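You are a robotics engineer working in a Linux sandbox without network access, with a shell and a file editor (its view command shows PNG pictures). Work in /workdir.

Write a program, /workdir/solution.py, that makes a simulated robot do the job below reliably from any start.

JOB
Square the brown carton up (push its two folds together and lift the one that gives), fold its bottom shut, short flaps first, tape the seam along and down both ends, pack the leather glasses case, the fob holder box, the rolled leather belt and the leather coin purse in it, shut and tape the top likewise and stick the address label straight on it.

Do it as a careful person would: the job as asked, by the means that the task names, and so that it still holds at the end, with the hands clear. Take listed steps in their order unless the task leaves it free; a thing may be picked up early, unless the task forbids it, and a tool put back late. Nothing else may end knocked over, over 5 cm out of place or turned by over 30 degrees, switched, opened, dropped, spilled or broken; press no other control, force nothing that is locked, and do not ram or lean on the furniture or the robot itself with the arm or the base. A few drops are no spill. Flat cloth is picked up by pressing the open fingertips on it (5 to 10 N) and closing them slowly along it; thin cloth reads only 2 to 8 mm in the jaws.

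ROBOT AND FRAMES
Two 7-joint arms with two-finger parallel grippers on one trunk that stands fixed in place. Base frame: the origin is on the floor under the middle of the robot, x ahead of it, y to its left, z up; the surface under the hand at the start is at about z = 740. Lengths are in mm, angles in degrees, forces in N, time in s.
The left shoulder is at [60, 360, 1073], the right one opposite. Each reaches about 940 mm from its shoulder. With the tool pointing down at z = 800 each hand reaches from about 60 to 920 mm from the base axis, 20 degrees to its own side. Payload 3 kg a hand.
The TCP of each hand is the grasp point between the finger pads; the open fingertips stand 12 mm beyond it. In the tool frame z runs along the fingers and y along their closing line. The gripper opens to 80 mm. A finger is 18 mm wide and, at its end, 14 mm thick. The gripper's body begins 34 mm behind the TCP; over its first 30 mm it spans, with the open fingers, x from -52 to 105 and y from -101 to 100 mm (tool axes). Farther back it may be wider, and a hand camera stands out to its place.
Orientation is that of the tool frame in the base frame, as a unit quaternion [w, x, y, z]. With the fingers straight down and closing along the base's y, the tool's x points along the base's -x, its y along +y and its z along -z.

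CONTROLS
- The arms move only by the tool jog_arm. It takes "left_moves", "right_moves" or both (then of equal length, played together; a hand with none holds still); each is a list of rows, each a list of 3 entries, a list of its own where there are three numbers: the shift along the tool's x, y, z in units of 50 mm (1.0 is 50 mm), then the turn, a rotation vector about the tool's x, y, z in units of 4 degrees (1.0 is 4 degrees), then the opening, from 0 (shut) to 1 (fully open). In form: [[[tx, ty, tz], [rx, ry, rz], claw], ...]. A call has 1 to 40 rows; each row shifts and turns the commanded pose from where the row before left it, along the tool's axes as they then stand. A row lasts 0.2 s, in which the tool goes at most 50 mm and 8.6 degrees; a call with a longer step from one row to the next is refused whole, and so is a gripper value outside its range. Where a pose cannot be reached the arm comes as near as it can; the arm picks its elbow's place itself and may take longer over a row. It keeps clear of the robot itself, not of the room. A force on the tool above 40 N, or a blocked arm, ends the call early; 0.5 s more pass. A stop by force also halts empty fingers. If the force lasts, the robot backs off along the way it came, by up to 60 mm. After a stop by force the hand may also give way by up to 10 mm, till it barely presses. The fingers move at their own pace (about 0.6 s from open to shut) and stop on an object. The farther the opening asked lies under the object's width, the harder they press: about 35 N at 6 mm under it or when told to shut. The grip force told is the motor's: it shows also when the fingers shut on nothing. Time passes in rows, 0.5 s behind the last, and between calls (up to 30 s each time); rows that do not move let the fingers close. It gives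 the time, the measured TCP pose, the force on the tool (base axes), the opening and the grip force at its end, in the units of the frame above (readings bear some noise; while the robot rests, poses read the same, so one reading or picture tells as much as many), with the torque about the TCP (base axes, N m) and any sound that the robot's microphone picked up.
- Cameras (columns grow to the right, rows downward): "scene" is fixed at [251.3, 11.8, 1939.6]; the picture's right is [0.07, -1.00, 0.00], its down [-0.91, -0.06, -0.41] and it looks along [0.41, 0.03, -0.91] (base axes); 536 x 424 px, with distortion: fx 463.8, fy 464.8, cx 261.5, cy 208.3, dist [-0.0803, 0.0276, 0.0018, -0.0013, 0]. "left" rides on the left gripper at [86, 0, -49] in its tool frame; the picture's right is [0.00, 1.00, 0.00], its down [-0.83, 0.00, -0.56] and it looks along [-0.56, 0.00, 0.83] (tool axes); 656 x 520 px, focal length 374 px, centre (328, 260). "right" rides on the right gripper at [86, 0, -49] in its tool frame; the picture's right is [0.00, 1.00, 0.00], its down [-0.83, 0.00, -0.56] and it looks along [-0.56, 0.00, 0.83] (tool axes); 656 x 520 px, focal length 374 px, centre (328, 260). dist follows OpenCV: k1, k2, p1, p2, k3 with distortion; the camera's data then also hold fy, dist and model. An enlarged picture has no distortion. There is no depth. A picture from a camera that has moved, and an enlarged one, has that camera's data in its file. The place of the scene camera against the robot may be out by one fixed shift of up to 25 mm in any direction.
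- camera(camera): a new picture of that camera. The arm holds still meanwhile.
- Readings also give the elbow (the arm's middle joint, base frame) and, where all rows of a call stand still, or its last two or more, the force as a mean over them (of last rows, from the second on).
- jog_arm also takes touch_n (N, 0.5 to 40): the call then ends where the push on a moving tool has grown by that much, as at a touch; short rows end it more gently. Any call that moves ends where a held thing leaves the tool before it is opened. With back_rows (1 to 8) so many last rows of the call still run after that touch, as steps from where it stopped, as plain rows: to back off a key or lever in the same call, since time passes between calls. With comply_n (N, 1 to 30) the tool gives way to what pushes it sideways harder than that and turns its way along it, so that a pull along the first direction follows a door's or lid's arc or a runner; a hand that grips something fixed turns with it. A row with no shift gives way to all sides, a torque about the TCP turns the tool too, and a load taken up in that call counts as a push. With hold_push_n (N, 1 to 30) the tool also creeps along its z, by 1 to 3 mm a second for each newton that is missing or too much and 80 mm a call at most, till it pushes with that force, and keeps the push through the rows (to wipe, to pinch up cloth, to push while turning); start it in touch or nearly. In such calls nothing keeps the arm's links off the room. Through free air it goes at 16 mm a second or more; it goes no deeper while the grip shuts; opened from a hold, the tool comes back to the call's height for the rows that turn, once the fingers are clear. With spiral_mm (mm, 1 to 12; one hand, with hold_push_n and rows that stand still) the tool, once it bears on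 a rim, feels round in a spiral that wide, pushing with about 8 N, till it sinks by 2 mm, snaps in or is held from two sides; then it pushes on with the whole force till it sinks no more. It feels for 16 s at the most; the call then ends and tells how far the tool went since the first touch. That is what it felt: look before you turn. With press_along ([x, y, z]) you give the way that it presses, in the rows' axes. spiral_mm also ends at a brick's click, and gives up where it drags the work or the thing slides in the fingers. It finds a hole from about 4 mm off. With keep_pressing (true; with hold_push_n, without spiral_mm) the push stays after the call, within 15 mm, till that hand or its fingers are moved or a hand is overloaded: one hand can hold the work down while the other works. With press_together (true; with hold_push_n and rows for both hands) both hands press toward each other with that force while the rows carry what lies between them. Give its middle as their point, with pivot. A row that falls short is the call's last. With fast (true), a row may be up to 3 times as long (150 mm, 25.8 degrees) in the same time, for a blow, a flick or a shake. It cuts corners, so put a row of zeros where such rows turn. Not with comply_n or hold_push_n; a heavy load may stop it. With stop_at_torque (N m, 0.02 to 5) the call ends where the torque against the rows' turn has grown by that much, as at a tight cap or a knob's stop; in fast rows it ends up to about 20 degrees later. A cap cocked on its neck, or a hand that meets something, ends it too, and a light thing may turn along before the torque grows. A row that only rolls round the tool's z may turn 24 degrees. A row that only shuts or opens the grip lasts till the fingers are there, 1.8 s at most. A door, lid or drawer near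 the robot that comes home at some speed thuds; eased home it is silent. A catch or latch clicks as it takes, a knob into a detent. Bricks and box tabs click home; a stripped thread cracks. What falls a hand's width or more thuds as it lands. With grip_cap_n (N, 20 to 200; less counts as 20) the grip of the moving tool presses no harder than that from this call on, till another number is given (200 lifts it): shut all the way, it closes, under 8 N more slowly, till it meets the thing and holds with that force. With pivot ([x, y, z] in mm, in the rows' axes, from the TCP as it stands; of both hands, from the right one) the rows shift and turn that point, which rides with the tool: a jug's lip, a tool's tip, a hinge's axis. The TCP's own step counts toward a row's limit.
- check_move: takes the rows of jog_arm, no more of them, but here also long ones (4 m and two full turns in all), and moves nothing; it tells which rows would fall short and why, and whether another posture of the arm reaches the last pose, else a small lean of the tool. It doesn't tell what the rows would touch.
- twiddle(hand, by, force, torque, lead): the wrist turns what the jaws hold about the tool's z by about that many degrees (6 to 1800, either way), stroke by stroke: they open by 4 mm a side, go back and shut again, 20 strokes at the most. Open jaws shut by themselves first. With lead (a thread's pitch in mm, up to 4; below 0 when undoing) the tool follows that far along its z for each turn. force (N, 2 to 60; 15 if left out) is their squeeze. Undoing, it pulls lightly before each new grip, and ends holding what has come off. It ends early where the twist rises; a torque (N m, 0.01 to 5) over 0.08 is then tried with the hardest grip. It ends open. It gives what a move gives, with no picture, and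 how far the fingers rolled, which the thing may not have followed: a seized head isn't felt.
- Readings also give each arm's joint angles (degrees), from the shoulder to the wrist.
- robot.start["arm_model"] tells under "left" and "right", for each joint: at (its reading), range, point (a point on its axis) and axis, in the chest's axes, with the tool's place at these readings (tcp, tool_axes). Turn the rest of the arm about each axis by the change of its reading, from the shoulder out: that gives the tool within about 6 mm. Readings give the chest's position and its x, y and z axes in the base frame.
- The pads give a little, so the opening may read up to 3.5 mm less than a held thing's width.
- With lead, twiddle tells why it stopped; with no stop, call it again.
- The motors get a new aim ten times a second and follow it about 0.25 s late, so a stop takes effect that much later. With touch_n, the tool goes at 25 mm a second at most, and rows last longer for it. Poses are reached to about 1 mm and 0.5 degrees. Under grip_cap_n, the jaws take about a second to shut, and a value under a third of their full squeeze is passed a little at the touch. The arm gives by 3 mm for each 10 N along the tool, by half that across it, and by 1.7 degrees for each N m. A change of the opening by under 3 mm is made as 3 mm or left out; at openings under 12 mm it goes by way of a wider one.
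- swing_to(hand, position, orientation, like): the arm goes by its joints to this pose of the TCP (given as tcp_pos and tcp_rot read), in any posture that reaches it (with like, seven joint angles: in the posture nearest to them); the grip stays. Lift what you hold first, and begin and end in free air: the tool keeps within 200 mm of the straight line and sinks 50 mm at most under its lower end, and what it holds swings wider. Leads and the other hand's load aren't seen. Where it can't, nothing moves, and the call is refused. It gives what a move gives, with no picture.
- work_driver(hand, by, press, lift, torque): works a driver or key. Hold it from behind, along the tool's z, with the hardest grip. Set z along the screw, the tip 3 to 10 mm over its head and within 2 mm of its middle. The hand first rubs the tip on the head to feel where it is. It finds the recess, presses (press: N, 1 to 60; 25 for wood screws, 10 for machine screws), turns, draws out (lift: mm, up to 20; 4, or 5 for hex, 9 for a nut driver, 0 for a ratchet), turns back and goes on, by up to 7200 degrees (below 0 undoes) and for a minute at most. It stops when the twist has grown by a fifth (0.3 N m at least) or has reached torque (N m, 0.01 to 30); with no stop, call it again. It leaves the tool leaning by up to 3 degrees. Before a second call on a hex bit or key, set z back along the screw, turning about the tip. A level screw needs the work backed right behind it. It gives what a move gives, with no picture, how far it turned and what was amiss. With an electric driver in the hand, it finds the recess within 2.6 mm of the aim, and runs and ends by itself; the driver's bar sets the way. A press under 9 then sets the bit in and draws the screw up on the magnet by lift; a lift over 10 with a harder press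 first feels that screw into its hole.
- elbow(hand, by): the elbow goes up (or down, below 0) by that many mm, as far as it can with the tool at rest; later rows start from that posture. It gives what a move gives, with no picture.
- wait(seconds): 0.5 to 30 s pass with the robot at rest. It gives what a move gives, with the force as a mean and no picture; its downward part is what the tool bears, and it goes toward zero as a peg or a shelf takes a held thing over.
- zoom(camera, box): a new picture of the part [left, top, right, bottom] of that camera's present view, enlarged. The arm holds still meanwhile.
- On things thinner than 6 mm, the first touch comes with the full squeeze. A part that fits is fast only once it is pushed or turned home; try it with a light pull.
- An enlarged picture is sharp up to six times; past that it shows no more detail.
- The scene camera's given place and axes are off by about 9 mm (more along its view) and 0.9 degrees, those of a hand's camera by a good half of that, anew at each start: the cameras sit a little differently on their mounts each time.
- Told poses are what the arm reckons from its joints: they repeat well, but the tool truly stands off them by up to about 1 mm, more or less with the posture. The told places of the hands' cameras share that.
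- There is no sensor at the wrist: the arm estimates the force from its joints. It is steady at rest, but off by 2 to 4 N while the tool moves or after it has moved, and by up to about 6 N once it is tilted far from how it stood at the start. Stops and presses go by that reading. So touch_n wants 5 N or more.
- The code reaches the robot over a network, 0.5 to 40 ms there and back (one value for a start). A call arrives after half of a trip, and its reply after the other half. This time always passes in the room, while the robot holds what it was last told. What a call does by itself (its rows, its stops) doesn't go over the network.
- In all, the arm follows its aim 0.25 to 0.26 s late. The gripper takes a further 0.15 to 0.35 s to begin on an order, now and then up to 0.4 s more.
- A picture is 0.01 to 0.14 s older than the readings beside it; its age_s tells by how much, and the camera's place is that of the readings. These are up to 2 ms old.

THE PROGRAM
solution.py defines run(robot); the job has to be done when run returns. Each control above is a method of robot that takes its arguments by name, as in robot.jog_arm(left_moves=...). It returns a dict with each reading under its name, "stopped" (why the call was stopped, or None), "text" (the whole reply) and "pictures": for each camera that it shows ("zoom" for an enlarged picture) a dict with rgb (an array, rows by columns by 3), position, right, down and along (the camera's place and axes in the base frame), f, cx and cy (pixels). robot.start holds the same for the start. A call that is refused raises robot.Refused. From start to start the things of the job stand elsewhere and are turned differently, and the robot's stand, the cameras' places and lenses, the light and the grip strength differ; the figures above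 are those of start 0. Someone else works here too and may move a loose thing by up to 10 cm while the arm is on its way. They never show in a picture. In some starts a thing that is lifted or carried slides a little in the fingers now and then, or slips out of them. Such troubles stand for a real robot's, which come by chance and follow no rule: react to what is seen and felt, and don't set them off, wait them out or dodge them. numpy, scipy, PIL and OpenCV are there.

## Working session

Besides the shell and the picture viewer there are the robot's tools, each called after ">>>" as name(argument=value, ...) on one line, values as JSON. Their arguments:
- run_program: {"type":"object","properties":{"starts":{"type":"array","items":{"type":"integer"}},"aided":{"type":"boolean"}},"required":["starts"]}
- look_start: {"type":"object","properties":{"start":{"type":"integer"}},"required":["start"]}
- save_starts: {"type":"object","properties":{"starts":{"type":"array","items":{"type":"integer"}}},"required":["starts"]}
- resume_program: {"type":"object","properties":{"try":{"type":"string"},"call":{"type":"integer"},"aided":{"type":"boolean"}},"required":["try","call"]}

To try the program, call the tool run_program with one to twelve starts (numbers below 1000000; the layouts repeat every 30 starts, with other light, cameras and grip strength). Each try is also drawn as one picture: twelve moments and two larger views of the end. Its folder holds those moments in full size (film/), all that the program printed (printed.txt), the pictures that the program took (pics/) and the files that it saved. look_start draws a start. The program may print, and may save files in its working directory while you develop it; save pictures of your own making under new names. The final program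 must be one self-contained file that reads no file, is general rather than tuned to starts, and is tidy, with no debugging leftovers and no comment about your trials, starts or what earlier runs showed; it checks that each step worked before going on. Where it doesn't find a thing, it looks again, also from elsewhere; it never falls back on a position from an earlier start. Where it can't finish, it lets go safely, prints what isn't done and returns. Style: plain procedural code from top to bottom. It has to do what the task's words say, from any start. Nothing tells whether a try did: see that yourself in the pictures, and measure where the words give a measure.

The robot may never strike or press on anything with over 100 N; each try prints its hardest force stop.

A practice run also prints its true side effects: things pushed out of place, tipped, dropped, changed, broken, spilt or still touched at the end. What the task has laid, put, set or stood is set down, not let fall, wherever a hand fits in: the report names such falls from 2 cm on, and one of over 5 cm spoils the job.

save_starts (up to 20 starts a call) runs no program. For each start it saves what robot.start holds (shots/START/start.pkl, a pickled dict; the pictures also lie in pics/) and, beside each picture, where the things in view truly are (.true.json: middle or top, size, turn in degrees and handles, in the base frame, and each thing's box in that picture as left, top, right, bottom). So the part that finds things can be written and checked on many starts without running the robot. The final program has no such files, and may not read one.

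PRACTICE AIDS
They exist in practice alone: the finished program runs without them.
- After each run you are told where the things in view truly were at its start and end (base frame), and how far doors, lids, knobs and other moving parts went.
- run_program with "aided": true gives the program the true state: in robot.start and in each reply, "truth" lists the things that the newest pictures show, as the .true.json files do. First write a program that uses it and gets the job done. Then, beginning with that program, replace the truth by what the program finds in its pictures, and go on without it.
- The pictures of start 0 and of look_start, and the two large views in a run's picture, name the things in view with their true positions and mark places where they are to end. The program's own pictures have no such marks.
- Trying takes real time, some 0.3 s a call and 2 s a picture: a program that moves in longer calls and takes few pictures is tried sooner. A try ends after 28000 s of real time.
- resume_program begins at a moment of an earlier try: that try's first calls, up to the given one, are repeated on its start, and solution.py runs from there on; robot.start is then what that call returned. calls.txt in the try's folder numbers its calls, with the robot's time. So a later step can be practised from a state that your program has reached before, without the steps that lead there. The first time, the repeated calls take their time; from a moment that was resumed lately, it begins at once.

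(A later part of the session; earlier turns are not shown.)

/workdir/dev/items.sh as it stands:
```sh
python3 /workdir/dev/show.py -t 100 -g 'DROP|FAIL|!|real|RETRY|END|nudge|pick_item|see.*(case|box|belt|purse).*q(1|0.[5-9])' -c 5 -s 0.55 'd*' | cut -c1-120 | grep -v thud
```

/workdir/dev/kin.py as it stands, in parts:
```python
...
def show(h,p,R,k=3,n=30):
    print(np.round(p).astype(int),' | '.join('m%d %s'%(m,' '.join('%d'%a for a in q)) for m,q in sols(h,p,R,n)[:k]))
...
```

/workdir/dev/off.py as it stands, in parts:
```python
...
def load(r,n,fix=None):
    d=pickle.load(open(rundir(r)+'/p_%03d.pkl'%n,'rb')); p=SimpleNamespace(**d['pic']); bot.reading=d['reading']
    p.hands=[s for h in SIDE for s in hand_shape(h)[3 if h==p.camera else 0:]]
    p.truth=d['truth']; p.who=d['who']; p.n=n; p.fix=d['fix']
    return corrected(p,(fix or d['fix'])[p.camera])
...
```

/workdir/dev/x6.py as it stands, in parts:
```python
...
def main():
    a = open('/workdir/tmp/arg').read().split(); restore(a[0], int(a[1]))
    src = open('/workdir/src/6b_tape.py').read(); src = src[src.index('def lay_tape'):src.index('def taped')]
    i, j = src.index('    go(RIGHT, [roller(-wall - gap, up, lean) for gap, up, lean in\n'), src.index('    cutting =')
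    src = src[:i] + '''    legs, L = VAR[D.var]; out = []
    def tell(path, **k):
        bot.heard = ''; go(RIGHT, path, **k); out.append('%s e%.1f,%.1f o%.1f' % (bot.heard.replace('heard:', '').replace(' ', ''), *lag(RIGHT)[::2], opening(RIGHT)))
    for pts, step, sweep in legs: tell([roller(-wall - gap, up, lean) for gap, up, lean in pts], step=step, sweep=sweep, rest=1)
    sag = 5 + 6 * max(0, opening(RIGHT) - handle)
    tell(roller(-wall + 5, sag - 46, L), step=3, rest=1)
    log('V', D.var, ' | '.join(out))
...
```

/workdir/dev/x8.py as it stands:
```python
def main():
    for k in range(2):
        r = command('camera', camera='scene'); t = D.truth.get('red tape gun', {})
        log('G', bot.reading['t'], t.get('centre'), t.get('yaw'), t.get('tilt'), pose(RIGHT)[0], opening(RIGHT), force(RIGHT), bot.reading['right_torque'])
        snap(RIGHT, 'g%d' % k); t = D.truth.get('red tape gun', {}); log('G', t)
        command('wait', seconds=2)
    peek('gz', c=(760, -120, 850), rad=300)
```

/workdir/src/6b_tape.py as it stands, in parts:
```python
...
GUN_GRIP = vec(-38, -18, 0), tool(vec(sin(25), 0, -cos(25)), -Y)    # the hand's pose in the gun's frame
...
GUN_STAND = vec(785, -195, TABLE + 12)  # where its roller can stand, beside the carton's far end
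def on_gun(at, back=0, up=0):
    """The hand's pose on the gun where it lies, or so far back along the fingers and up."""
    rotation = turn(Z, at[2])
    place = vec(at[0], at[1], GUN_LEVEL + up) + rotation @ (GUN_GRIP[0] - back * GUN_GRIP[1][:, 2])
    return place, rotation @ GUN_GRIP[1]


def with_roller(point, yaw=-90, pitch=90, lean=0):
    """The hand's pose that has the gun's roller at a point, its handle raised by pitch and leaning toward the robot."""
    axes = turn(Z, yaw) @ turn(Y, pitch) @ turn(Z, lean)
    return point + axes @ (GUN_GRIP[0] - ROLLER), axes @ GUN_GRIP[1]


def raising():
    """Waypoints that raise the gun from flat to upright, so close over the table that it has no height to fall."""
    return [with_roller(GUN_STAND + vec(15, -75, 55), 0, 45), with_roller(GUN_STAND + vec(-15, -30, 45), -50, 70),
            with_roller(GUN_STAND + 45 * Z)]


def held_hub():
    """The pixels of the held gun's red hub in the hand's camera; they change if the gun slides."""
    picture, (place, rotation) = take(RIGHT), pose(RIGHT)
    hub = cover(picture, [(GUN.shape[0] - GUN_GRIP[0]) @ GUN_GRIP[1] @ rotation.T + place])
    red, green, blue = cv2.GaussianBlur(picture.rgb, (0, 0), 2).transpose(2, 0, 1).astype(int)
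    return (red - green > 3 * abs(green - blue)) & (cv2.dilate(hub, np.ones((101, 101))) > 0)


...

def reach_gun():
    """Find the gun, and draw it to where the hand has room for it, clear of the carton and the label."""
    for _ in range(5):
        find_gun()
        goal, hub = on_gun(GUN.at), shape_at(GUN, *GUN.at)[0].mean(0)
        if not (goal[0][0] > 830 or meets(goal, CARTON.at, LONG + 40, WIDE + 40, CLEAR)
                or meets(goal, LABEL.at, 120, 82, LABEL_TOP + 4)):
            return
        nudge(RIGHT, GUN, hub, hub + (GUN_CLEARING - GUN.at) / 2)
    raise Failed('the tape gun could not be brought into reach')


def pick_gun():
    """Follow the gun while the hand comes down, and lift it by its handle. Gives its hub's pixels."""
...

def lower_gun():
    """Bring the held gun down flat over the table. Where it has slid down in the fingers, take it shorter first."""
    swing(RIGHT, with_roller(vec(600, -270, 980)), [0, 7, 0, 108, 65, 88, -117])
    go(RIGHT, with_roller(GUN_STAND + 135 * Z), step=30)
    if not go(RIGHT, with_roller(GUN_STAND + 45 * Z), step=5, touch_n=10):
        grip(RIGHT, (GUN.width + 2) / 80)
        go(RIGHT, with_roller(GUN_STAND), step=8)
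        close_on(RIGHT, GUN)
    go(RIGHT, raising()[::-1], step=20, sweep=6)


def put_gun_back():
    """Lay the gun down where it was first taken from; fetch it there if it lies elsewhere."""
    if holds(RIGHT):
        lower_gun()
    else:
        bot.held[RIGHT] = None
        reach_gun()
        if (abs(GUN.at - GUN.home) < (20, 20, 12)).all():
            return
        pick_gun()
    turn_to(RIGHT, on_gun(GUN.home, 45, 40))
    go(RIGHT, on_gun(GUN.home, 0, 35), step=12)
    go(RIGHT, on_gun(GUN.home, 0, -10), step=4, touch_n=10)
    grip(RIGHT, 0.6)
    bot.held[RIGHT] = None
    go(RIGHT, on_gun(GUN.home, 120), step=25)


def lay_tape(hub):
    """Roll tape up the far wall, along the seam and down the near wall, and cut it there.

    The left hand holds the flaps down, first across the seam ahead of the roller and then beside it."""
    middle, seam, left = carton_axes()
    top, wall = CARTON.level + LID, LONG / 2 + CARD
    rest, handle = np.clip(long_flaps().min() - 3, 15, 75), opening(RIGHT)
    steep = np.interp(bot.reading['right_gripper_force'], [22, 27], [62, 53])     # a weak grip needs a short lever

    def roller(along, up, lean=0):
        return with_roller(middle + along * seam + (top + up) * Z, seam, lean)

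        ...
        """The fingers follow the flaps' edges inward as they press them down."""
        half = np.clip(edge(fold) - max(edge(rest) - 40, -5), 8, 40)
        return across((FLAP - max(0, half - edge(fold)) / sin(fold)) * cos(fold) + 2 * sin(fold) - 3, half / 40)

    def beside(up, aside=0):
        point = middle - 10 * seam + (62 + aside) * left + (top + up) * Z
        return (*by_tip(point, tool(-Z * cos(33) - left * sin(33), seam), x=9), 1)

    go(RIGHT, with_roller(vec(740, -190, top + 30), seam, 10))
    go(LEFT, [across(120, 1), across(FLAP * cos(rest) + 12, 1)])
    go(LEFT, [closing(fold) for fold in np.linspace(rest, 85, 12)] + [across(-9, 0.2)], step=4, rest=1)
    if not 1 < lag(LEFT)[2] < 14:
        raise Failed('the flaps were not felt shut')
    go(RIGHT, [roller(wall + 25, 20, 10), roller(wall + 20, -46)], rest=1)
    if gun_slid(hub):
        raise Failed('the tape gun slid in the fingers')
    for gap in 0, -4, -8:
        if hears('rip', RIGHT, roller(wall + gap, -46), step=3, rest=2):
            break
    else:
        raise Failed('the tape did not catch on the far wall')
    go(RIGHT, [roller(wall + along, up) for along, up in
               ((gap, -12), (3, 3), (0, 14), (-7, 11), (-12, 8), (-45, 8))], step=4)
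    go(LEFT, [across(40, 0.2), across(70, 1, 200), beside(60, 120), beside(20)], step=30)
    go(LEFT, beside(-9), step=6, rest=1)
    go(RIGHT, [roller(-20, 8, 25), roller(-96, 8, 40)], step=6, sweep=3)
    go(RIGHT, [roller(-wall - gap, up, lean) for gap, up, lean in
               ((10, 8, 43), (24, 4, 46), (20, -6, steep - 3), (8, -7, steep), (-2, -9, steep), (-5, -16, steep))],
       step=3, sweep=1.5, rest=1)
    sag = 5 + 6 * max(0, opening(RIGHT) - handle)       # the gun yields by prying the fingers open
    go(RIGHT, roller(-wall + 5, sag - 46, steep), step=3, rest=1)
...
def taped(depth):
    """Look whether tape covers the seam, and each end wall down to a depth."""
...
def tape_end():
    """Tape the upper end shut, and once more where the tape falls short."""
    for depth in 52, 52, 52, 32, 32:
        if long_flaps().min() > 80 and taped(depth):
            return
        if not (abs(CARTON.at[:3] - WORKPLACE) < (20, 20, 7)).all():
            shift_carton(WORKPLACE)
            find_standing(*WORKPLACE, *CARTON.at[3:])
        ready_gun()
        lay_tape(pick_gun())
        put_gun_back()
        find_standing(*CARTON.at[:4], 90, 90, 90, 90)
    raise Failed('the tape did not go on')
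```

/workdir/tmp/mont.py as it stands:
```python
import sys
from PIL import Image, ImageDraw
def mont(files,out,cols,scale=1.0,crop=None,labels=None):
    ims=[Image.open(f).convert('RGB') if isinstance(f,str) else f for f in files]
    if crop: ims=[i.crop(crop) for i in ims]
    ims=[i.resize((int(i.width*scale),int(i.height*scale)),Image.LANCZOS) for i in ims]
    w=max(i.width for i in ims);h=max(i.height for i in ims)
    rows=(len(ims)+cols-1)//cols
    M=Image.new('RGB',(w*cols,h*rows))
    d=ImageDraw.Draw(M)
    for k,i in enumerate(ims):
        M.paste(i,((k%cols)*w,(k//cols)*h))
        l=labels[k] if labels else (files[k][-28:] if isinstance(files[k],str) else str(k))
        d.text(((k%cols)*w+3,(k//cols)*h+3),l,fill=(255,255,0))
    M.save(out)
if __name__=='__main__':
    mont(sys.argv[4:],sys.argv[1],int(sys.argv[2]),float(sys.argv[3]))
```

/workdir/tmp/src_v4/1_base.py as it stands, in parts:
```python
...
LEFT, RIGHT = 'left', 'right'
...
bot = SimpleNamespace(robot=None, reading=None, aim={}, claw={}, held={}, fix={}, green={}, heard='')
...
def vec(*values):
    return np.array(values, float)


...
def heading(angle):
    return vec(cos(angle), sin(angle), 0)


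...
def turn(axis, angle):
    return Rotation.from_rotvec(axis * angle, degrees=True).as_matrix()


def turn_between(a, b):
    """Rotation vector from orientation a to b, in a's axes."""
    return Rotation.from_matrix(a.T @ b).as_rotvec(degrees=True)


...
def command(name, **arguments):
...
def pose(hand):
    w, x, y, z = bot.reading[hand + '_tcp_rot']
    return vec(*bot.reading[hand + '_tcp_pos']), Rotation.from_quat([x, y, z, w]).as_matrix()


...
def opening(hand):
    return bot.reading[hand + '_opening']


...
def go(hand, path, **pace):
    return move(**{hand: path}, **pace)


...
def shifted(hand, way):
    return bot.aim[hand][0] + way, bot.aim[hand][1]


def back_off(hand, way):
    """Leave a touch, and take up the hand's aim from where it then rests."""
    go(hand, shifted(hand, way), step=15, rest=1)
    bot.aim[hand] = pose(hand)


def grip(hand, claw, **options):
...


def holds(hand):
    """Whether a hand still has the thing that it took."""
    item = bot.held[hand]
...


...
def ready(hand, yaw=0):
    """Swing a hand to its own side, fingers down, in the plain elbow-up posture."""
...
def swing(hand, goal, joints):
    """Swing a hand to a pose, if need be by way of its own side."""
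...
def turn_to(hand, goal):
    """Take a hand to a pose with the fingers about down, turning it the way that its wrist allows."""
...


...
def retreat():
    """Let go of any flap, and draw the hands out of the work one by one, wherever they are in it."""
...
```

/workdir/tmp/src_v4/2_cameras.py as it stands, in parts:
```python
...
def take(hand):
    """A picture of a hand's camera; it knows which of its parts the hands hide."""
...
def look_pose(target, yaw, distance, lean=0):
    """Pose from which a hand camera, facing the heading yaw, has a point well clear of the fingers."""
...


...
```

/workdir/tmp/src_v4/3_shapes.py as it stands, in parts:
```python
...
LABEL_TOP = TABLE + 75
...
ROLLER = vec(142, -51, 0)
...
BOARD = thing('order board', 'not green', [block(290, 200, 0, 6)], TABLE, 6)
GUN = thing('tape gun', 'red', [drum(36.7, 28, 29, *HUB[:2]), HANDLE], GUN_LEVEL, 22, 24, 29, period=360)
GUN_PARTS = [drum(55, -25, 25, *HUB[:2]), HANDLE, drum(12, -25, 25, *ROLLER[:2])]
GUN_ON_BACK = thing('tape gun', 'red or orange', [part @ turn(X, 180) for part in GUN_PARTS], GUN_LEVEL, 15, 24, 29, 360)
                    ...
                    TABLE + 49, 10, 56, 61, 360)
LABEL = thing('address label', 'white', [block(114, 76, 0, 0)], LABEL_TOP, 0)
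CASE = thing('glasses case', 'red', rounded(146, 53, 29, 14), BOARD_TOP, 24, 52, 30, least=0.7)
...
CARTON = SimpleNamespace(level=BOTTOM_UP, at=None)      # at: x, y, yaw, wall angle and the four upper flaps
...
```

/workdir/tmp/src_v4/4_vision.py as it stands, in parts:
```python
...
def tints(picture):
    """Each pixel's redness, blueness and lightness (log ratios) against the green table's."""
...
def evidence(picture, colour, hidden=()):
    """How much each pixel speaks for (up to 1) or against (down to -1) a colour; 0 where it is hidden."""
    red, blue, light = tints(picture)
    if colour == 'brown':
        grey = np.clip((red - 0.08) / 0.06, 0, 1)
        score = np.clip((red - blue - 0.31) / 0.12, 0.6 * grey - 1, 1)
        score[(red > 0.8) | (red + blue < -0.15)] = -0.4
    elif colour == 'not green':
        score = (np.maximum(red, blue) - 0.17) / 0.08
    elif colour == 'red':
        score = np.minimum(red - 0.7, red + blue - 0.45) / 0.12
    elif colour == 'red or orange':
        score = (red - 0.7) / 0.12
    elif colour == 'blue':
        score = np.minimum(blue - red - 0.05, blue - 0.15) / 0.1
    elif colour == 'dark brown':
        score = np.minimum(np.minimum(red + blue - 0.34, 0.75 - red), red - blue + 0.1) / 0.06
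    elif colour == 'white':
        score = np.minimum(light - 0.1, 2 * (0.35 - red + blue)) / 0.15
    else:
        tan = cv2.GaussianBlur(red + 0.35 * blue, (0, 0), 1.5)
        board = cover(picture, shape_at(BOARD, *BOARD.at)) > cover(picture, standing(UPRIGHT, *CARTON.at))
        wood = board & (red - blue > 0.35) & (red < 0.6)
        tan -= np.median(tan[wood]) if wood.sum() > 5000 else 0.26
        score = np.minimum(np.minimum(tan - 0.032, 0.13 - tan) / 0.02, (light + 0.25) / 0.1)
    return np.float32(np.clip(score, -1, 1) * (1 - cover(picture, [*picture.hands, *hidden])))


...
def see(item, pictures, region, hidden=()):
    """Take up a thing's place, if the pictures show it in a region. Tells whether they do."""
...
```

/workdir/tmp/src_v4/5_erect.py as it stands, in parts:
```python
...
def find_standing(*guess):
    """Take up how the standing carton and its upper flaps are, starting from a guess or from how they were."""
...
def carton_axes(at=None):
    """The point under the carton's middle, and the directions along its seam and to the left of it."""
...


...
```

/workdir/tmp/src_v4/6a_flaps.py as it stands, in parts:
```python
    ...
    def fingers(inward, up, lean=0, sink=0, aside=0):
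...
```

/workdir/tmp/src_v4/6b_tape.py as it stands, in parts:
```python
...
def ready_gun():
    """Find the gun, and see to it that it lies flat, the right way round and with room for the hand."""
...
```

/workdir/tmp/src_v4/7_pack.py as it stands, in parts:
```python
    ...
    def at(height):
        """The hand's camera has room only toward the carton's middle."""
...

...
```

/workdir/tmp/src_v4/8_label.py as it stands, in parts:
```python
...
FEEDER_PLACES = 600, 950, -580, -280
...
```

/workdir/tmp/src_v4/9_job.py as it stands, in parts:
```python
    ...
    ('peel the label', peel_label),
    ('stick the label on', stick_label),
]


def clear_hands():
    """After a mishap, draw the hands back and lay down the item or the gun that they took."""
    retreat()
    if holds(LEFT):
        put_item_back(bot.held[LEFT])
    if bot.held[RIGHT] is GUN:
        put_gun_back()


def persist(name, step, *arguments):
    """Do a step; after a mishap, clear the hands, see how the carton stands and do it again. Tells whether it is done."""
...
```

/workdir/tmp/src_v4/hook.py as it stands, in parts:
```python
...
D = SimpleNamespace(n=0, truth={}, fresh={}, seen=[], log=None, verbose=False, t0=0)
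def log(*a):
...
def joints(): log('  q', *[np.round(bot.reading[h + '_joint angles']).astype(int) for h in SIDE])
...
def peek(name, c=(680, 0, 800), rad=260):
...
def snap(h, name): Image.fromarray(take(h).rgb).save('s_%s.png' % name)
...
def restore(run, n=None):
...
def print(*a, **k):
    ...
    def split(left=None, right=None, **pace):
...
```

```bash
cd /workdir; python3 - <<'E'
import sys; sys.path.insert(0,'/workdir/dev'); from sub import *
sub('6b_tape.py',("return with_roller(middle + along * seam + (top + up) * Z, seam, lean)","return with_roller(middle + along * seam + (top + up) * Z, CARTON.at[2] - 90, 90, lean)"),
("    go(RIGHT, with_roller(vec(740, -190, top + 30), seam, 10))\n","    go(RIGHT, raising(), step=20, sweep=6)\n"),
("go(RIGHT, [roller(wall + 25, 20, 10), roller(wall + 20, -46)], rest=1)","go(RIGHT, [shifted(RIGHT, (middle[0] + wall + 35 - GUN_STAND[0]) * X), roller(wall + 28, -46)], step=25, rest=1)"),
("    for gap in 0, -4, -8:","    for gap in 3, 0, -3, -6, -9:"),
("((gap, -12), (3, 3),","((gap - 2, -44), (gap - 2, -12), (3, 3),"),
("        ready_gun()\n","        reach_gun()\n"),
("vec(15, -75, 55), 0, 45), with_roller(GUN_STAND + vec(-15, -30, 45), -50, 70)","vec(5, -85, 55), 0, 45), with_roller(GUN_STAND + vec(-45, -65, 45), -55, 75)"))
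f='/workdir/src/3_shapes.py'; s=open(f).read()
a=s.index("GUN_PARTS = "); b=s.index("LABEL = thing"); s=s[:a]+s[b:]; open(f,'w').write(s)
sub('4_vision.py',("    elif colour == 'red or orange':\n        score = (red - 0.7) / 0.12\n",""))
sub('9_job.py',("    ('stick the label on', stick_label),\n","    ('stick the label on', stick_label),\n    ('see that the tape gun is back', put_gun_back),\n"),
("    retreat()\n    if holds(LEFT):","""    if bot.held[RIGHT] is GUN:      # it may hang too low to pass over the carton
        with suppress(Failed):
            back_off(RIGHT, 30 * Z)
            go(RIGHT, shifted(RIGHT, min(0, GUN_STAND[1] - pose(RIGHT)[0][1]) * Y), step=20)
    retreat()
    if holds(LEFT):"""))
E
python3 tmp/gc.py | sed -n 5,18p
cat > dev/x7.py <<'E'
# gun slips on the way: tmp/arg = run call specs...; spec = waypoint.fraction at which the fingers go slack (n = none, w = at far wall)
_find_gun = find_gun
def find_gun():
    try: _find_gun()
    finally:
        t = D.truth.get('red tape gun', {}); D.k = getattr(D, 'k', 0) + 1
        log('G', D.n, GUN.at, vec(*D.qs[-1:]), 'true', t.get('centre'), t.get('yaw'), t.get('tilt'))
        if D.show: Image.fromarray(pickle.load(open(sorted(__import__('glob').glob('p_*.pkl'))[-1], 'rb'))['pic']['rgb']).save('s_g%02d.png' % D.k)
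TRIES = 2
def main():
    a = open('/workdir/tmp/arg').read().split(); restore(a[0], int(a[1])); D.show = False
    go(RIGHT, shifted(RIGHT, 20 * Z)); ready(RIGHT); go(RIGHT, look_pose(vec(770, -420, LABEL_TOP), 0, 300), rest=1); see(LABEL, [take(RIGHT)], FEEDER_PLACES)
    for f in a[2:]:
        reach_gun()
        if f == 'n':
            lay_tape(pick_gun()); put_gun_back(); find_standing(*CARTON.at[:4], 90, 90, 90, 90); taped(52); continue
        pick_gun(); D.show = True; middle, seam, left = carton_axes()
        path = [bot.aim[RIGHT], *raising(), with_roller(middle + 131.5 * seam + (CARTON.level + 4) * Z, CARTON.at[2] - 90)]; path += path[-1:]
        k, f = int(float(f)), float(f) % 1
        (p, R), (q, S) = path[k:k + 2]
        go(RIGHT, path[1:k + 1] + [(p + f * (q - p), R @ turn(turn_between(R, S), f))], step=20, sweep=6); joints()
        bot.heard = ''; grip(RIGHT, 0.34); command('wait', seconds=0.5); grip(RIGHT, 0); D.k += 1; snap(RIGHT, 'g%02d' % D.k); t = D.truth['red tape gun']
        log('G ---- slack', k + f, opening(RIGHT), t['centre'], t['yaw'], t['tilt'], bot.heard)
        persist('recover', lambda: (clear_hands(), find_standing())); D.show = False
        t = D.truth['red tape gun']; log('G end', t['centre'], t['yaw'], t['tilt'], 'home', GUN.home)
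    peek('gz', rad=400)
E
echo 115_start19 126 3.0 4.0 0.0 1.0 1.5 2.0 2.5 n > tmp/arg; dev/mk.sh dev/x7.py; cat > dev/gun.sh <<'E'
rm -f /workdir/tmp/m.png; python3 /workdir/dev/show.py -t 70 -g '^G|FAIL|RETRY|real|elbow|  q |taped|lower_gun|lay_tape|nudge|reach' -c 6 -s 0.38 'g*' | cut -c1-130; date
E
```

```text
1.00 [ 683. -268.  850.] low 81 carton 41 slab feeder 23 roller wrist 543
1.25 [ 678. -263.  871.] low 65 carton 38 slab feeder 24 roller wrist 576
1.50 [ 673. -258.  892.] low 51 carton 38 slab feeder 27 roller wrist 613
1.75 [ 668. -252.  913.] low 42 carton 43 roll feeder 34 roller wrist 650
2.00 [ 663. -247.  934.] low 37 carton 38 roll feeder 40 roller wrist 686
2.25 [ 682. -236.  943.] low 32 carton 33 roll feeder 29 roller wrist 722
2.50 [ 702. -225.  953.] low 29 carton 25 roll feeder 24 roller wrist 748
2.75 [ 721. -214.  962.] low 31 carton 25 roll feeder 27 roller wrist 766
3.00 [ 740. -203.  971.] low 37 carton 38 roll feeder 40 roller wrist 774
3.25 [ 760. -201.  972.] low 37 carton 49 roll feeder 54 roller wrist 773
3.50 [ 779. -199.  974.] low 38 carton 53 roll feeder 70 roller wrist 770
3.75 [ 799. -197.  975.] low 41 carton 49 roll feeder 88 roller wrist 765
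4.00 [ 818. -195.  977.] low 44 carton 42 roller feeder 99 cam wrist 758
4.25 [ 821. -195.  977.] low 44 carton 44 roller feeder 99 cam wrist 762
```

>>> resume_program(try="115_start19", call=126, aided=true)

```text
start 19: the program ran to its end; ended at 441 s after 68 calls; force stops 1, the hardest at 41 N; side effects: tape gun is still touched; picture: runs/125_start19/film.png
truly, at the start (base frame, mm): brown carton middle [728.0, 50.0, 742.0], turned -124.0 degrees; leather glasses case middle [834.0, 346.0, 761.0], turned -93.0 degrees; brown carton inside top [693.0, 73.0, 813.0], turned -124.0 degrees; fob holder box middle [739.0, 346.0, 763.0], turned -86.0 degrees; rolled leather belt middle [644.0, 395.0, 760.0], turned 120.0 degrees; leather coin purse middle [647.0, 295.0, 757.0], turned -2.0 degrees; address label middle [797.0, -409.0, 815.0], turned -80.0 degrees; brown carton right bottom flap middle [567.0, -47.0, 744.0], turned to -0.0 degrees (shut 90.0, open 0.0); brown carton back bottom flap middle [580.0, -20.0, 751.0], turned to 0.0 degrees (shut 90.0, open 0.0); brown carton right wall middle [633.0, -92.0, 744.0], turned to 2.0 degrees (shut 90.0, open 0.0); order board middle [739.0, 346.0, 743.0], turned -90.0 degrees; brown carton back wall middle [650.0, -67.0, 751.0], turned to 178.0 degrees (shut 90.0, open 0.0)
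truly, at the end (base frame, mm): brown carton middle [655.0, 36.0, 859.0], turned 176.0 degrees; leather glasses case middle [834.0, 346.0, 761.0], turned -93.0 degrees; brown carton inside top [650.0, -36.0, 901.0], turned 176.0 degrees; fob holder box middle [739.0, 346.0, 763.0], turned -86.0 degrees; rolled leather belt middle [644.0, 395.0, 760.0], turned 120.0 degrees; leather coin purse middle [647.0, 295.0, 757.0], turned -2.0 degrees; address label middle [797.0, -409.0, 815.0], turned -80.0 degrees; red tape gun middle [875.0, -181.0, 791.0], turned -177.0 degrees; brown carton left wall middle [748.0, -43.0, 859.0], turned to 87.4 degrees (shut 90.0, open 0.0); brown carton left bottom flap middle [713.0, -38.0, 904.0], turned to 88.6 degrees (shut 90.0, open 0.0); brown carton left top flap middle [748.0, -43.0, 779.0], turned to 0.0 degrees (shut 90.0, open 0.0); brown carton back wall middle [639.0, -107.0, 859.0], turned to 92.6 degrees (shut 90.0, open 0.0); brown carton back bottom flap middle [641.0, -78.0, 929.0], turned to 52.7 degrees (shut 90.0, open 0.0); brown carton back top flap middle [639.0, -106.0, 775.0], turned to 1.1 degrees (shut 90.0, open 0.0); brown carton front bottom flap middle [653.0, 8.0, 929.0], turned to 52.8 degrees (shut 90.0, open 0.0); label feeder middle [823.0, -405.0, 777.0], turned -80.0 degrees
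truly, parts that move: brown carton right bottom flap turns from 90 (shut) to 0 (open) degrees: -0 at the start, -0 to 88.6 on the way, 88.6 at the end; brown carton back bottom flap turns from 90 (shut) to 0 (open) degrees: 0 at the start, 0 to 52.7 on the way, 52.7 at the end; brown carton right wall turns from 90 (shut) to 0 (open) degrees: 2 at the start, 2 to 87.4 on the way, 87.4 at the end; brown carton back wall turns from 90 (shut) to 0 (open) degrees: 178 at the start, 92.6 to 178 on the way, 92.6 at the end; brown carton front bottom flap turns from 90 (shut) to 0 (open) degrees: 52.8 at the start, 52.8 to 52.8 on the way, 52.8 at the end; brown carton left bottom flap turns from 90 (shut) to 0 (open) degrees: 88.6 at the start, 88.6 to 88.6 on the way, 88.6 at the end; brown carton back top flap turns from 90 (shut) to 0 (open) degrees: 1.1 at the start, 1.1 to 1.1 on the way, 1.1 at the end; brown carton front top flap turns from 90 (shut) to 0 (open) degrees: 0.7 at the start, 0.7 to 0.7 on the way, 0.7 at the end
While trying to recover: the tape gun was missed
```

```bash
bash /workdir/dev/gun.sh
```

```text
== 125_start19
G 9 [ 739.7 -249.7 0. ] [1.8] true [740.0, -250.0, 769.0] 0.0 0
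  q [ -6 -20 -2 143 0 57 -8] [ -16 54 25 67 48 70 -111]
G ---- slack 3.0 27.6 [808.0, -197.0, 876.0] 176.0 89
32 lower_gun:1173 r (818 -195 998) e(0 0 0) F(-2 1 -2) o22
34 lower_gun:1175 r (818 -195 937) e(-0 -0 5) F(0 1 10) o40
35 lower_gun:1176 r (818 -195 937) e(-0 0 5) F(0 1 10) o40
RETRY 36 While trying to recover: the tape gun was missed
G end [757.0, -194.0, 827.0] -175.0 90 home [ 738.8 -249.7 0.1]
G 65 [ 830.5 -203. 88. ] [1.3] true [757.0, -194.0, 827.0] -175.0 90
  FAIL nudge:266 [ 18 58 -11 58 27 63 -90] [ 825.8 -161.4 876.5] F [-0.2 -1.4 3.3]
FAILED stopped in row 5 (right hand): the force on the tool passed its limit at 41 N
real s 95 robot s 441 calls 68
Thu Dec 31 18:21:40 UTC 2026
```

```bash
cd /workdir; cat runs/125_start19/log.txt | sed -n 1,30p | cut -c1-150; python3 tmp/mont.py tmp/m.png 4 0.55 runs/125_start19/s_*.png runs/125_start19/film/0[5-8]*
```

```text
  see 4 address label [ 798.3 -409.3    9.5] q1.7 err [ 1.3 -0.3 -0.5]
  see 9 tape gun [ 739.7 -249.7    0. ] q1.8 err [-0.3  0.3  0. ]
G 9 [ 739.7 -249.7    0. ] [1.8] true [740.0, -250.0, 769.0] 0.0 0
  see 11 tape gun [ 738.5 -250.2    0.1] q1.8 err [-1.5 -0.2  0.1]
  see 13 tape gun [ 738.8 -249.7    0.1] q1.8 err [-1.2  0.3  0.1]
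  q [ -6 -20  -2 143   0  57  -8] [ -16   54   25   67   48   70 -111]
G ---- slack 3.0 27.6 [808.0, -197.0, 876.0] 176.0 89 
  ! 32 ["stopped in row 16 (right hand): touch; the commanded pose now lies on the row's line, as far along as the tool got"]
32 lower_gun:1173 r (818 -195 998) e(0 0 0) F(-2 1 -2) o22 
34 lower_gun:1175 r (818 -195 937) e(-0 -0 5) F(0 1 10) o40 
35 lower_gun:1176 r (818 -195 937) e(-0 0 5) F(0 1 10) o40 
RETRY 36 While trying to recover: the tape gun was missed
  ## 38 retry36 @655,36,859 y176.0 t90 bbf=52 bw=92 fbf=52 lbf=88 rbf=88
  see 47 standing [647 -36  -4  88  56  90  53  90] q1.6 err [ 0.1 -0.6] yaw 0.0 ang 87 bb=52 fb=52 lb=88 rb=88
  see 54 standing [647 -36  -4  87  56  90  53  89] q1.6 err [-0.  -0.6] yaw 0.1 ang 87 bb=52 fb=52 lb=88 rb=88
STAGE 54 recover True
G end [757.0, -194.0, 827.0] -175.0 90 home [ 738.8 -249.7    0.1]
  see 59 tape gun [ 837.8 -155.  -175.2] q0.6 err [80.8 39.  -0.2]
  see 61 tape gun [ 816.9 -166.4    1. ] q0.5 err [ 59.9  27.6 176. ]
  see 63 tape gun [ 824.6 -254.6  -31.7] q0.5 err [ 67.6 -60.6 143.3]
  see 65 tape gun [ 830.5 -203.    88. ] q1.3 err [ 73.5  -9.  -97. ]
G 65 [ 830.5 -203.    88. ] [1.3] true [757.0, -194.0, 827.0] -175.0 90
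  ! 67 ['stopped in row 5 (right hand): the force on the tool passed its limit at 41 N (the readings are from after the stop); the commanded pose is n
  FAIL nudge:266 [ 18  58 -11  58  27  63 -90] [ 825.8 -161.4  876.5] F [-0.2 -1.4  3.3]
FAILED stopped in row 5 (right hand): the force on the tool passed its limit at 41 N (the readings are from after the stop); the commanded pose is now
  ## 68 fail @655,36,859 y176.0 t90 bbf=52 bw=92 fbf=52 lbf=88
real s 95 robot s 441 calls 68
```

View /workdir/tmp/m.png

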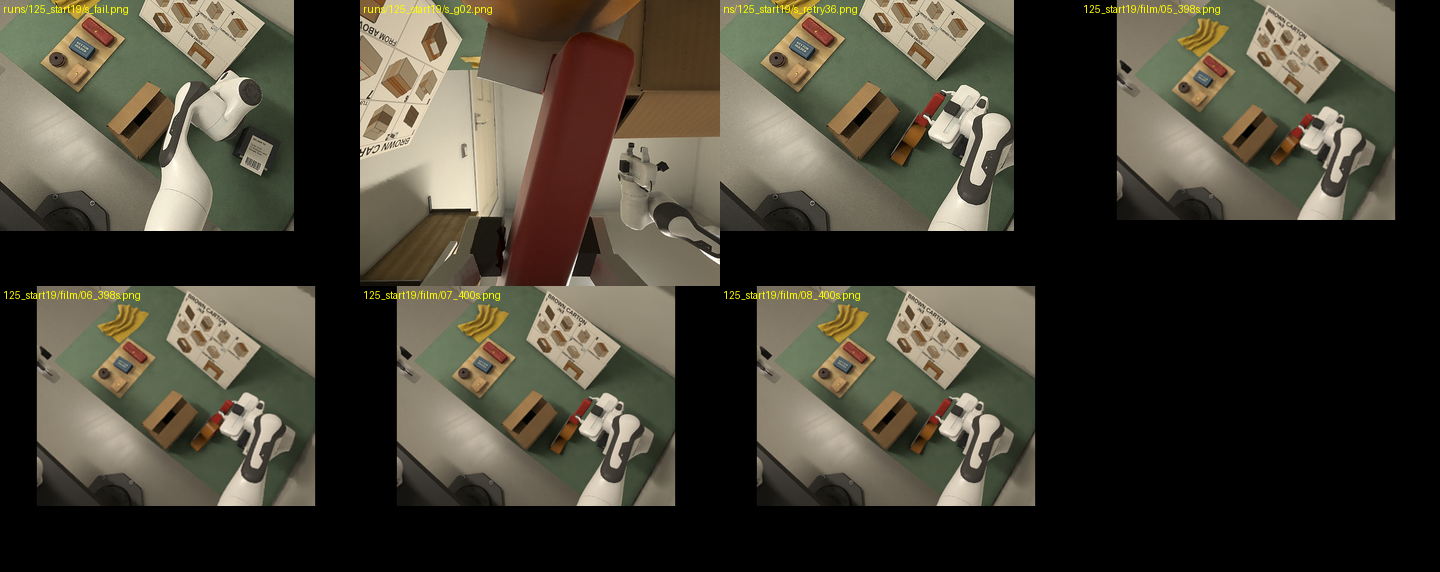

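```bash
cd /workdir; grep -h 'see .* tape gun' runs/{107,115}_*/log.txt | grep -o 'q[0-9.-]*' | sort | uniq -c | tr '\n' ' '; python3 - <<'E'
import sys; sys.path.insert(0,'/workdir/dev'); from sub import *
sub('6b_tape.py',(cut('6b_tape.py','def with_roller','def held_hub'),'''def with_roller(point, yaw=-90, pitch=90, lean=0, slid=0):
    """The hand's pose that has the gun's roller at a point, its handle raised by pitch and leaning toward the robot."""
    axes = turn(Z, yaw) @ turn(Y, pitch) @ turn(Z, lean)
    return point + axes @ (GUN_GRIP[0] - slid * X - ROLLER), axes @ GUN_GRIP[1]


def raising(slid=0):
    """Waypoints that raise the gun from flat to upright, with its roller low over the table."""
    return [with_roller(GUN_STAND + offset, yaw, pitch, slid=slid)
            for *offset, yaw, pitch in ((5, -85, 55, 0, 45), (-45, -65, 45, -55, 75), (0, 0, 45, -90, 90))]


'''),(cut('6b_tape.py','def lower_gun','def lay_tape'),'''def lower_gun():
    """Bring the held gun down flat over the table. Gives how far its handle was felt to have slid in the fingers."""
    swing(RIGHT, with_roller(vec(600, -270, 980)), [0, 7, 0, 108, 65, 88, -117])
    go(RIGHT, with_roller(GUN_STAND + 135 * Z), step=30)
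    free = go(RIGHT, with_roller(GUN_STAND + 45 * Z), step=5, touch_n=8)
    slid = 0 if free else (pose(RIGHT)[0] - with_roller(GUN_STAND)[0])[2]
    go(RIGHT, raising(slid)[::-1], step=20, sweep=6)
    return slid


def put_gun_back():
    """Lay the gun down where it was first taken from; fetch it there if it lies elsewhere."""
    goal = GUN.home
    if holds(RIGHT):
        goal = goal - lower_gun() * heading(goal[2])
    else:
        bot.held[RIGHT] = None
        reach_gun()
        if (abs(GUN.at - goal) < (20, 20, 12)).all():
            return
        pick_gun()
    turn_to(RIGHT, on_gun(goal, 45, 40))
    go(RIGHT, on_gun(goal, 0, 35), step=12)
    go(RIGHT, on_gun(goal, 0, -10), step=4, touch_n=10)
    grip(RIGHT, 0.6)
    bot.held[RIGHT] = None
    go(RIGHT, on_gun(goal, 120), step=25)


'''))
sub('3_shapes.py',("22, 24, 29, period=360)","22, 24, 29, period=360, least=1.4)"))
s=open('/workdir/dev/x7.py').read()
s=s.replace("grip(RIGHT, 0.34); command('wait', seconds=0.5); grip(RIGHT, 0);","command('jog_arm', right_moves=[[[0.01, 0, 0], [0, 0, 0], 0.32]] * 2 + [[[-0.01, 0, 0], [0, 0, 0], 0]] * 2 + [[[0, 0, 0], [0, 0, 0], 0]] * 3);")
open('/workdir/dev/x7.py','w').write(s)
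E
echo 115_start19 126 0.0 1.0 1.5 2.0 4.0 3.0 2.5 n > tmp/arg; dev/mk.sh dev/x7.py
```

```text
     10 q1.5       8 q1.6      37 q1.7     107 q1.8 
```

>>> resume_program(try="115_start19", call=126, aided=true)

```text
start 19: the program ran to its end; ended at 424 s after 68 calls; force stops 0; side effects: none; picture: runs/126_start19/film.png
truly, at the start (base frame, mm): brown carton middle [728.0, 50.0, 742.0], turned -124.0 degrees; leather glasses case middle [834.0, 346.0, 761.0], turned -93.0 degrees; brown carton inside top [693.0, 73.0, 813.0], turned -124.0 degrees; fob holder box middle [739.0, 346.0, 763.0], turned -86.0 degrees; rolled leather belt middle [644.0, 395.0, 760.0], turned 120.0 degrees; leather coin purse middle [647.0, 295.0, 757.0], turned -2.0 degrees; address label middle [797.0, -409.0, 815.0], turned -80.0 degrees; brown carton right bottom flap middle [567.0, -47.0, 744.0], turned to -0.0 degrees (shut 90.0, open 0.0); brown carton back bottom flap middle [580.0, -20.0, 751.0], turned to 0.0 degrees (shut 90.0, open 0.0); brown carton right wall middle [633.0, -92.0, 744.0], turned to 2.0 degrees (shut 90.0, open 0.0); order board middle [739.0, 346.0, 743.0], turned -90.0 degrees; brown carton back wall middle [650.0, -67.0, 751.0], turned to 178.0 degrees (shut 90.0, open 0.0)
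truly, at the end (base frame, mm): brown carton middle [655.0, 36.0, 859.0], turned 176.0 degrees; leather glasses case middle [834.0, 346.0, 761.0], turned -93.0 degrees; brown carton inside top [650.0, -36.0, 901.0], turned 176.0 degrees; fob holder box middle [739.0, 346.0, 763.0], turned -86.0 degrees; rolled leather belt middle [644.0, 395.0, 760.0], turned 120.0 degrees; leather coin purse middle [647.0, 295.0, 757.0], turned -2.0 degrees; address label middle [797.0, -409.0, 815.0], turned -80.0 degrees; brown carton back bottom flap middle [641.0, -78.0, 929.0], turned to 52.7 degrees (shut 90.0, open 0.0); brown carton back wall middle [639.0, -107.0, 859.0], turned to 92.6 degrees (shut 90.0, open 0.0); brown carton right bottom flap middle [580.0, -32.0, 904.0], turned to 88.6 degrees (shut 90.0, open 0.0); brown carton right wall middle [545.0, -28.0, 859.0], turned to 87.4 degrees (shut 90.0, open 0.0); brown carton left bottom flap middle [713.0, -38.0, 904.0], turned to 88.6 degrees (shut 90.0, open 0.0); brown carton front bottom flap middle [653.0, 8.0, 929.0], turned to 52.8 degrees (shut 90.0, open 0.0); red tape gun middle [719.0, -302.0, 786.0], turned 12.0 degrees; brown carton back top flap middle [639.0, -106.0, 775.0], turned to 1.1 degrees (shut 90.0, open 0.0); brown carton left wall middle [748.0, -43.0, 859.0], turned to 87.4 degrees (shut 90.0, open 0.0)
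truly, parts that move: brown carton right bottom flap turns from 90 (shut) to 0 (open) degrees: -0 at the start, -0 to 88.6 on the way, 88.6 at the end; brown carton back bottom flap turns from 90 (shut) to 0 (open) degrees: 0 at the start, 0 to 52.7 on the way, 52.7 at the end; brown carton right wall turns from 90 (shut) to 0 (open) degrees: 2 at the start, 2 to 87.4 on the way, 87.4 at the end; brown carton back wall turns from 90 (shut) to 0 (open) degrees: 178 at the start, 92.6 to 178 on the way, 92.6 at the end; brown carton front bottom flap turns from 90 (shut) to 0 (open) degrees: 52.8 at the start, 52.8 to 52.8 on the way, 52.8 at the end; brown carton left bottom flap turns from 90 (shut) to 0 (open) degrees: 88.6 at the start, 88.6 to 88.6 on the way, 88.6 at the end; brown carton back top flap turns from 90 (shut) to 0 (open) degrees: 1.1 at the start, 1.1 to 1.1 on the way, 1.1 at the end; brown carton front top flap turns from 90 (shut) to 0 (open) degrees: 0.7 at the start, 0.7 to 0.7 on the way, 0.7 at the end
While trying to recover: the tape gun was not found
```

```bash
bash /workdir/dev/gun.sh
```

```text
== 126_start19
G 9 [ 739.8 -249.8 0.1] [1.8] true [740.0, -250.0, 769.0] 0.0 0
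  q [ -7 -20 -2 143 0 57 -8] [ 12 28 -6 126 -19 2 -154]
G ---- slack 0.0 0.0 [719.0, -302.0, 786.0] 12.0 90
G 38 [ 738.6 -249.9 0.2] [0.6] true [719.0, -302.0, 786.0] 12.0 90
RETRY 38 While trying to recover: the tape gun was not found
G end [719.0, -302.0, 786.0] 12.0 90 home [ 738.6 -249.9 0.2]
G 67 [ 738.6 -249.9 0.2] [0.6] true [719.0, -302.0, 786.0] 12.0 90
FAILED the tape gun was not found
real s 73 robot s 424 calls 68
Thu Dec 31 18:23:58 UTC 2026
```

```bash
cd /workdir; cat > tmp/gt.py <<'E'
import pickle,glob,sys
sys.path.insert(0,'tmp'); from mont import mont
from PIL import Image
exec(''.join(open(f).read() for f in sorted(glob.glob('src/[0-9]*.py'))))
ims=[];L=[]
for arg in sys.argv[1:]:
    r,n=arg.split(':'); d=glob.glob(f'runs/{r}_*')[0]; p=pickle.load(open(f'{d}/p_{int(n):03d}.pkl','rb')); pic=SimpleNamespace(**p['pic']); t=p['truth'].get('red tape gun')
    red,blue,light=tints(pic); print(arg,t and {k:t[k] for k in ('centre','yaw','tilt','handles','foot_top_z')})
    ims.append(Image.fromarray(pic.rgb)); L.append(arg)
    ims.append(Image.fromarray(cv2.applyColorMap(np.uint8(np.clip(red/1.2,0,1)*255),cv2.COLORMAP_JET)[...,::-1])); L.append('red 0..1.2')
mont(ims,'tmp/m.png',4,0.55,labels=L)
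E
ls runs/126_start19/p_0[23]* runs/121_start19/p_0[3]* | xargs -n1 basename | tr '\n' ' '; python3 tmp/gt.py 126:32 126:34 125:59 125:61 121:36 121:38
```

```text
p_034.pkl p_036.pkl p_038.pkl p_021.pkl p_032.pkl p_034.pkl p_036.pkl p_038.pkl 126:32 {'centre': [719.0, -302.0, 786.0], 'yaw': 12.0, 'tilt': 90, 'handles': [[630.0, -321.0, 758.0]], 'foot_top_z': [706.0, 865.0]}
126:34 {'centre': [719.0, -302.0, 786.0], 'yaw': 12.0, 'tilt': 90, 'handles': [[630.0, -321.0, 758.0]], 'foot_top_z': [706.0, 865.0]}
125:59 {'centre': [757.0, -194.0, 827.0], 'yaw': -175.0, 'tilt': 90, 'handles': [[806.0, -190.0, 908.0]], 'foot_top_z': [671.0, 983.0]}
125:61 {'centre': [757.0, -194.0, 827.0], 'yaw': -175.0, 'tilt': 90, 'handles': [[806.0, -190.0, 908.0]], 'foot_top_z': [671.0, 983.0]}
121:36 {'centre': [897.0, -275.0, 767.0], 'yaw': -173.0, 'tilt': 176, 'handles': [[991.0, -281.0, 761.0]], 'foot_top_z': [727.0, 808.0]}
121:38 None
```

View /workdir/tmp/m.png

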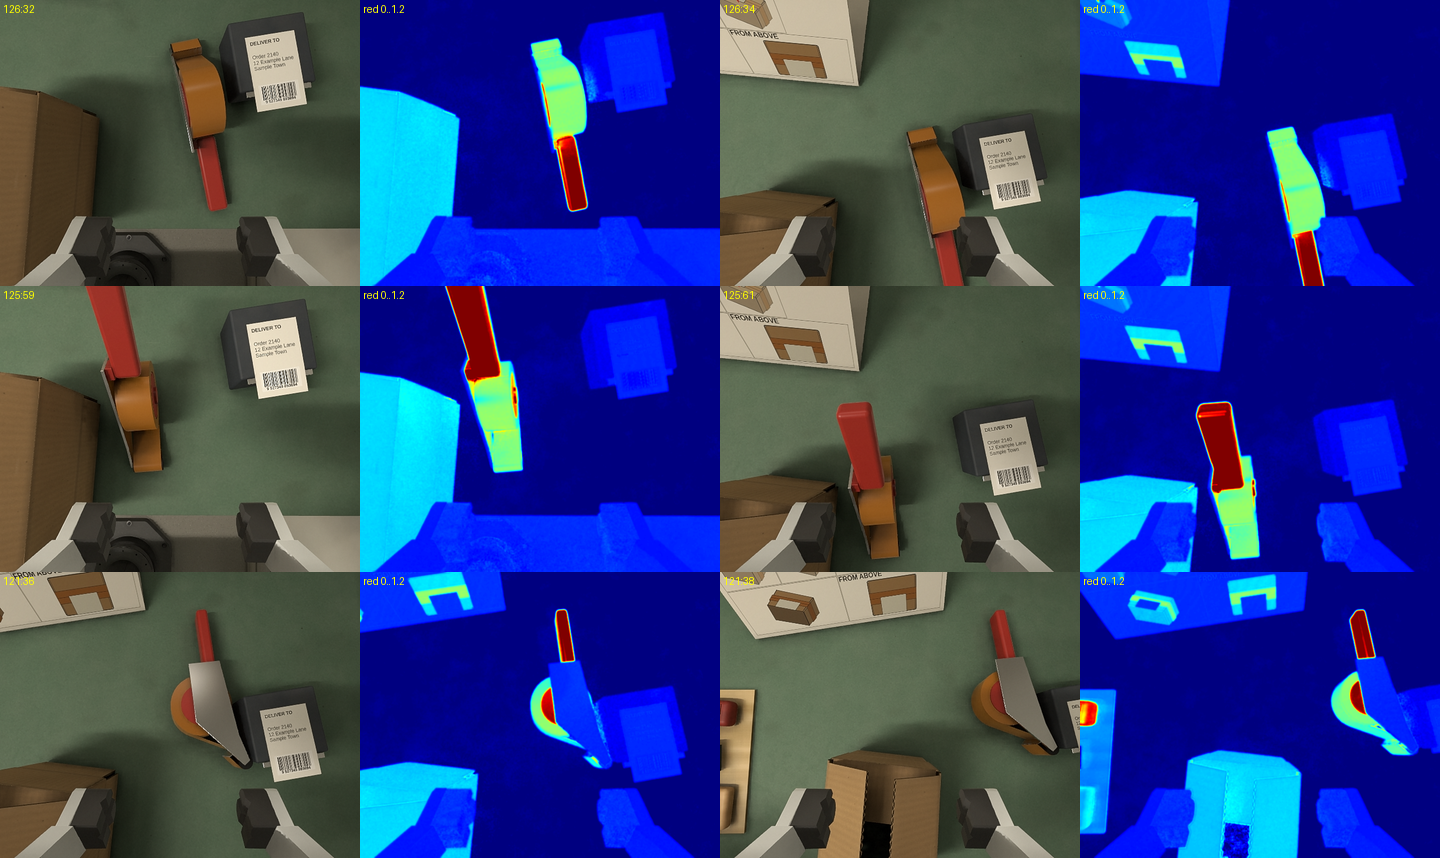

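```bash
cd /workdir; grep -H -E 'left the tool|slid in' runs/*/printed.txt | sed -e 's/runs.//' -e 's/.printed.txt:While trying to//' -e 's/; the commanded.*//' -e 's/stopped in //' -e 's/: the held thing left the tool//' | awk -F_ '$1>=90' | cut -c1-90; grep -h -B1 -A6 'right hand): the held' runs/{09[5-9],10*,11[0-8]}_*/log.txt | grep -E 'FAIL|tape gun' | cut -c1-130 | head -30
```

```text
100_start2/printed.txt:Trying again, because row 16 (right hand)
100_start6/printed.txt:Trying again, because the tape gun slid in the fingers.
107_start0 pack the glasses case: row 5 (left hand)
107_start1 tape the top: row 4 (right hand)
107_start2 pack the belt: row 3 (left hand)
107_start2 pack the coin purse: row 5 (left hand)
107_start5 tape the bottom: row 8 (right hand)
107_start5 pack the glasses case: row 6 (left hand)
107_start5 pack the glasses case: row 15 (left hand)
107_start7 pack the fob holder box: row 22 (left hand)
115_start10 tape the bottom: row 8 (right hand)
115_start10 pack the fob holder box: row 6 (left hand)
122_start47 pack the fob holder box: row 13 (left hand)
122_start55 tape the bottom: the tape gun slid in the fingers
122_start56 tape the top: the tape gun slid in the fingers
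122_start57 tape the top: row 8 (right hand)
122_start59 pack the belt: row 6 (left hand)
122_start59 tape the top: row 8 (right hand)
  see 148 tape gun [ 732.  -250.4    1. ] q1.8 err [0.  0.6 0. ]
  FAIL pick_gun:912 [  20   31  -10  123    9    1 -178] [ 693.9 -267.8  844.6] F [-0.8 -0.1  1.4]
FAILED stopped in row 5 (right hand): the held thing left the tool; the commanded pose is now the measured one
  see 131 tape gun [ 731.4 -268.2    7.4] q1.8 err [1.4 0.8 0.4]
  FAIL lay_tape:988 [  -3   23    4   94   69   72 -122] [ 742.1 -190.  1122.2] F [ 0.2  1.8 -1.7]
  see 144 tape gun [ 817.1 -269.2 -101.1] q0.0 err [ -49.9 -101.2   66.9]
  see 146 tape gun [ 808.1 -395.2 -101.1] q0.0 err [ -58.9 -227.2   66.9]
  see 148 tape gun [ 907.1 -458.2 -101.1] q0.0 err [  40.1 -290.2   66.9]
RETRY 148 the tape gun was not found
  see 370 tape gun [ 734.3 -254.7    2.8] q1.8 err [-0.7 -0.7 -0.2]
  FAIL pick_gun:1095 [  22   22  -12  129   13    4 -184] [ 671.5 -274.3  888.6] F [ 0.7 -0.1  1.3]
  see 386 tape gun [ 693.4 -293.    15.7] q1.8 err [ 0.4 -1.   0.7]
  see 388 tape gun [ 692.1 -292.6   15.1] q1.8 err [-0.9 -0.6  0.1]
  see 390 tape gun [ 692.  -293.5   15.2] q1.8 err [-1.  -1.5  0.2]
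  see 148 tape gun [ 706.4 -242.    -3.2] q1.8 err [-0.6 -0.  -0.2]
  FAIL pick_gun:1094 [  25   28  -16  133  -14   -5 -150] [ 641.3 -257.7  828.3] F [ 0.8 -0.4  1.7]
  see 163 tape gun [ 681.4 -251.1   -5.2] q1.8 err [-0.6 -0.1 -0.2]
  see 165 tape gun [ 681.3 -251.    -5.3] q1.8 err [-0.7 -0.  -0.3]
  see 167 tape gun [ 681.5 -250.9   -5.2] q1.8 err [-0.5  0.1 -0.2]
  see 135 tape gun [ 715.8 -242.6   -5.2] q1.8 err [ 0.8  0.4 -0.2]
  FAIL pick_gun:1114 [  26   29  -18  131  -16   -3 -146] [ 650.8 -256.9  828.8] F [-0.4  2.3 -0.5]
  see 150 tape gun [ 682.5 -259.8    6. ] q1.8 err [-0.5  1.2  0. ]
  see 152 tape gun [ 681.9 -260.3    5.8] q1.7 err [-1.1  0.7 -0.2]
  see 154 tape gun [ 682.8 -260.2    5.9] q1.7 err [-0.2  0.8 -0.1]
```

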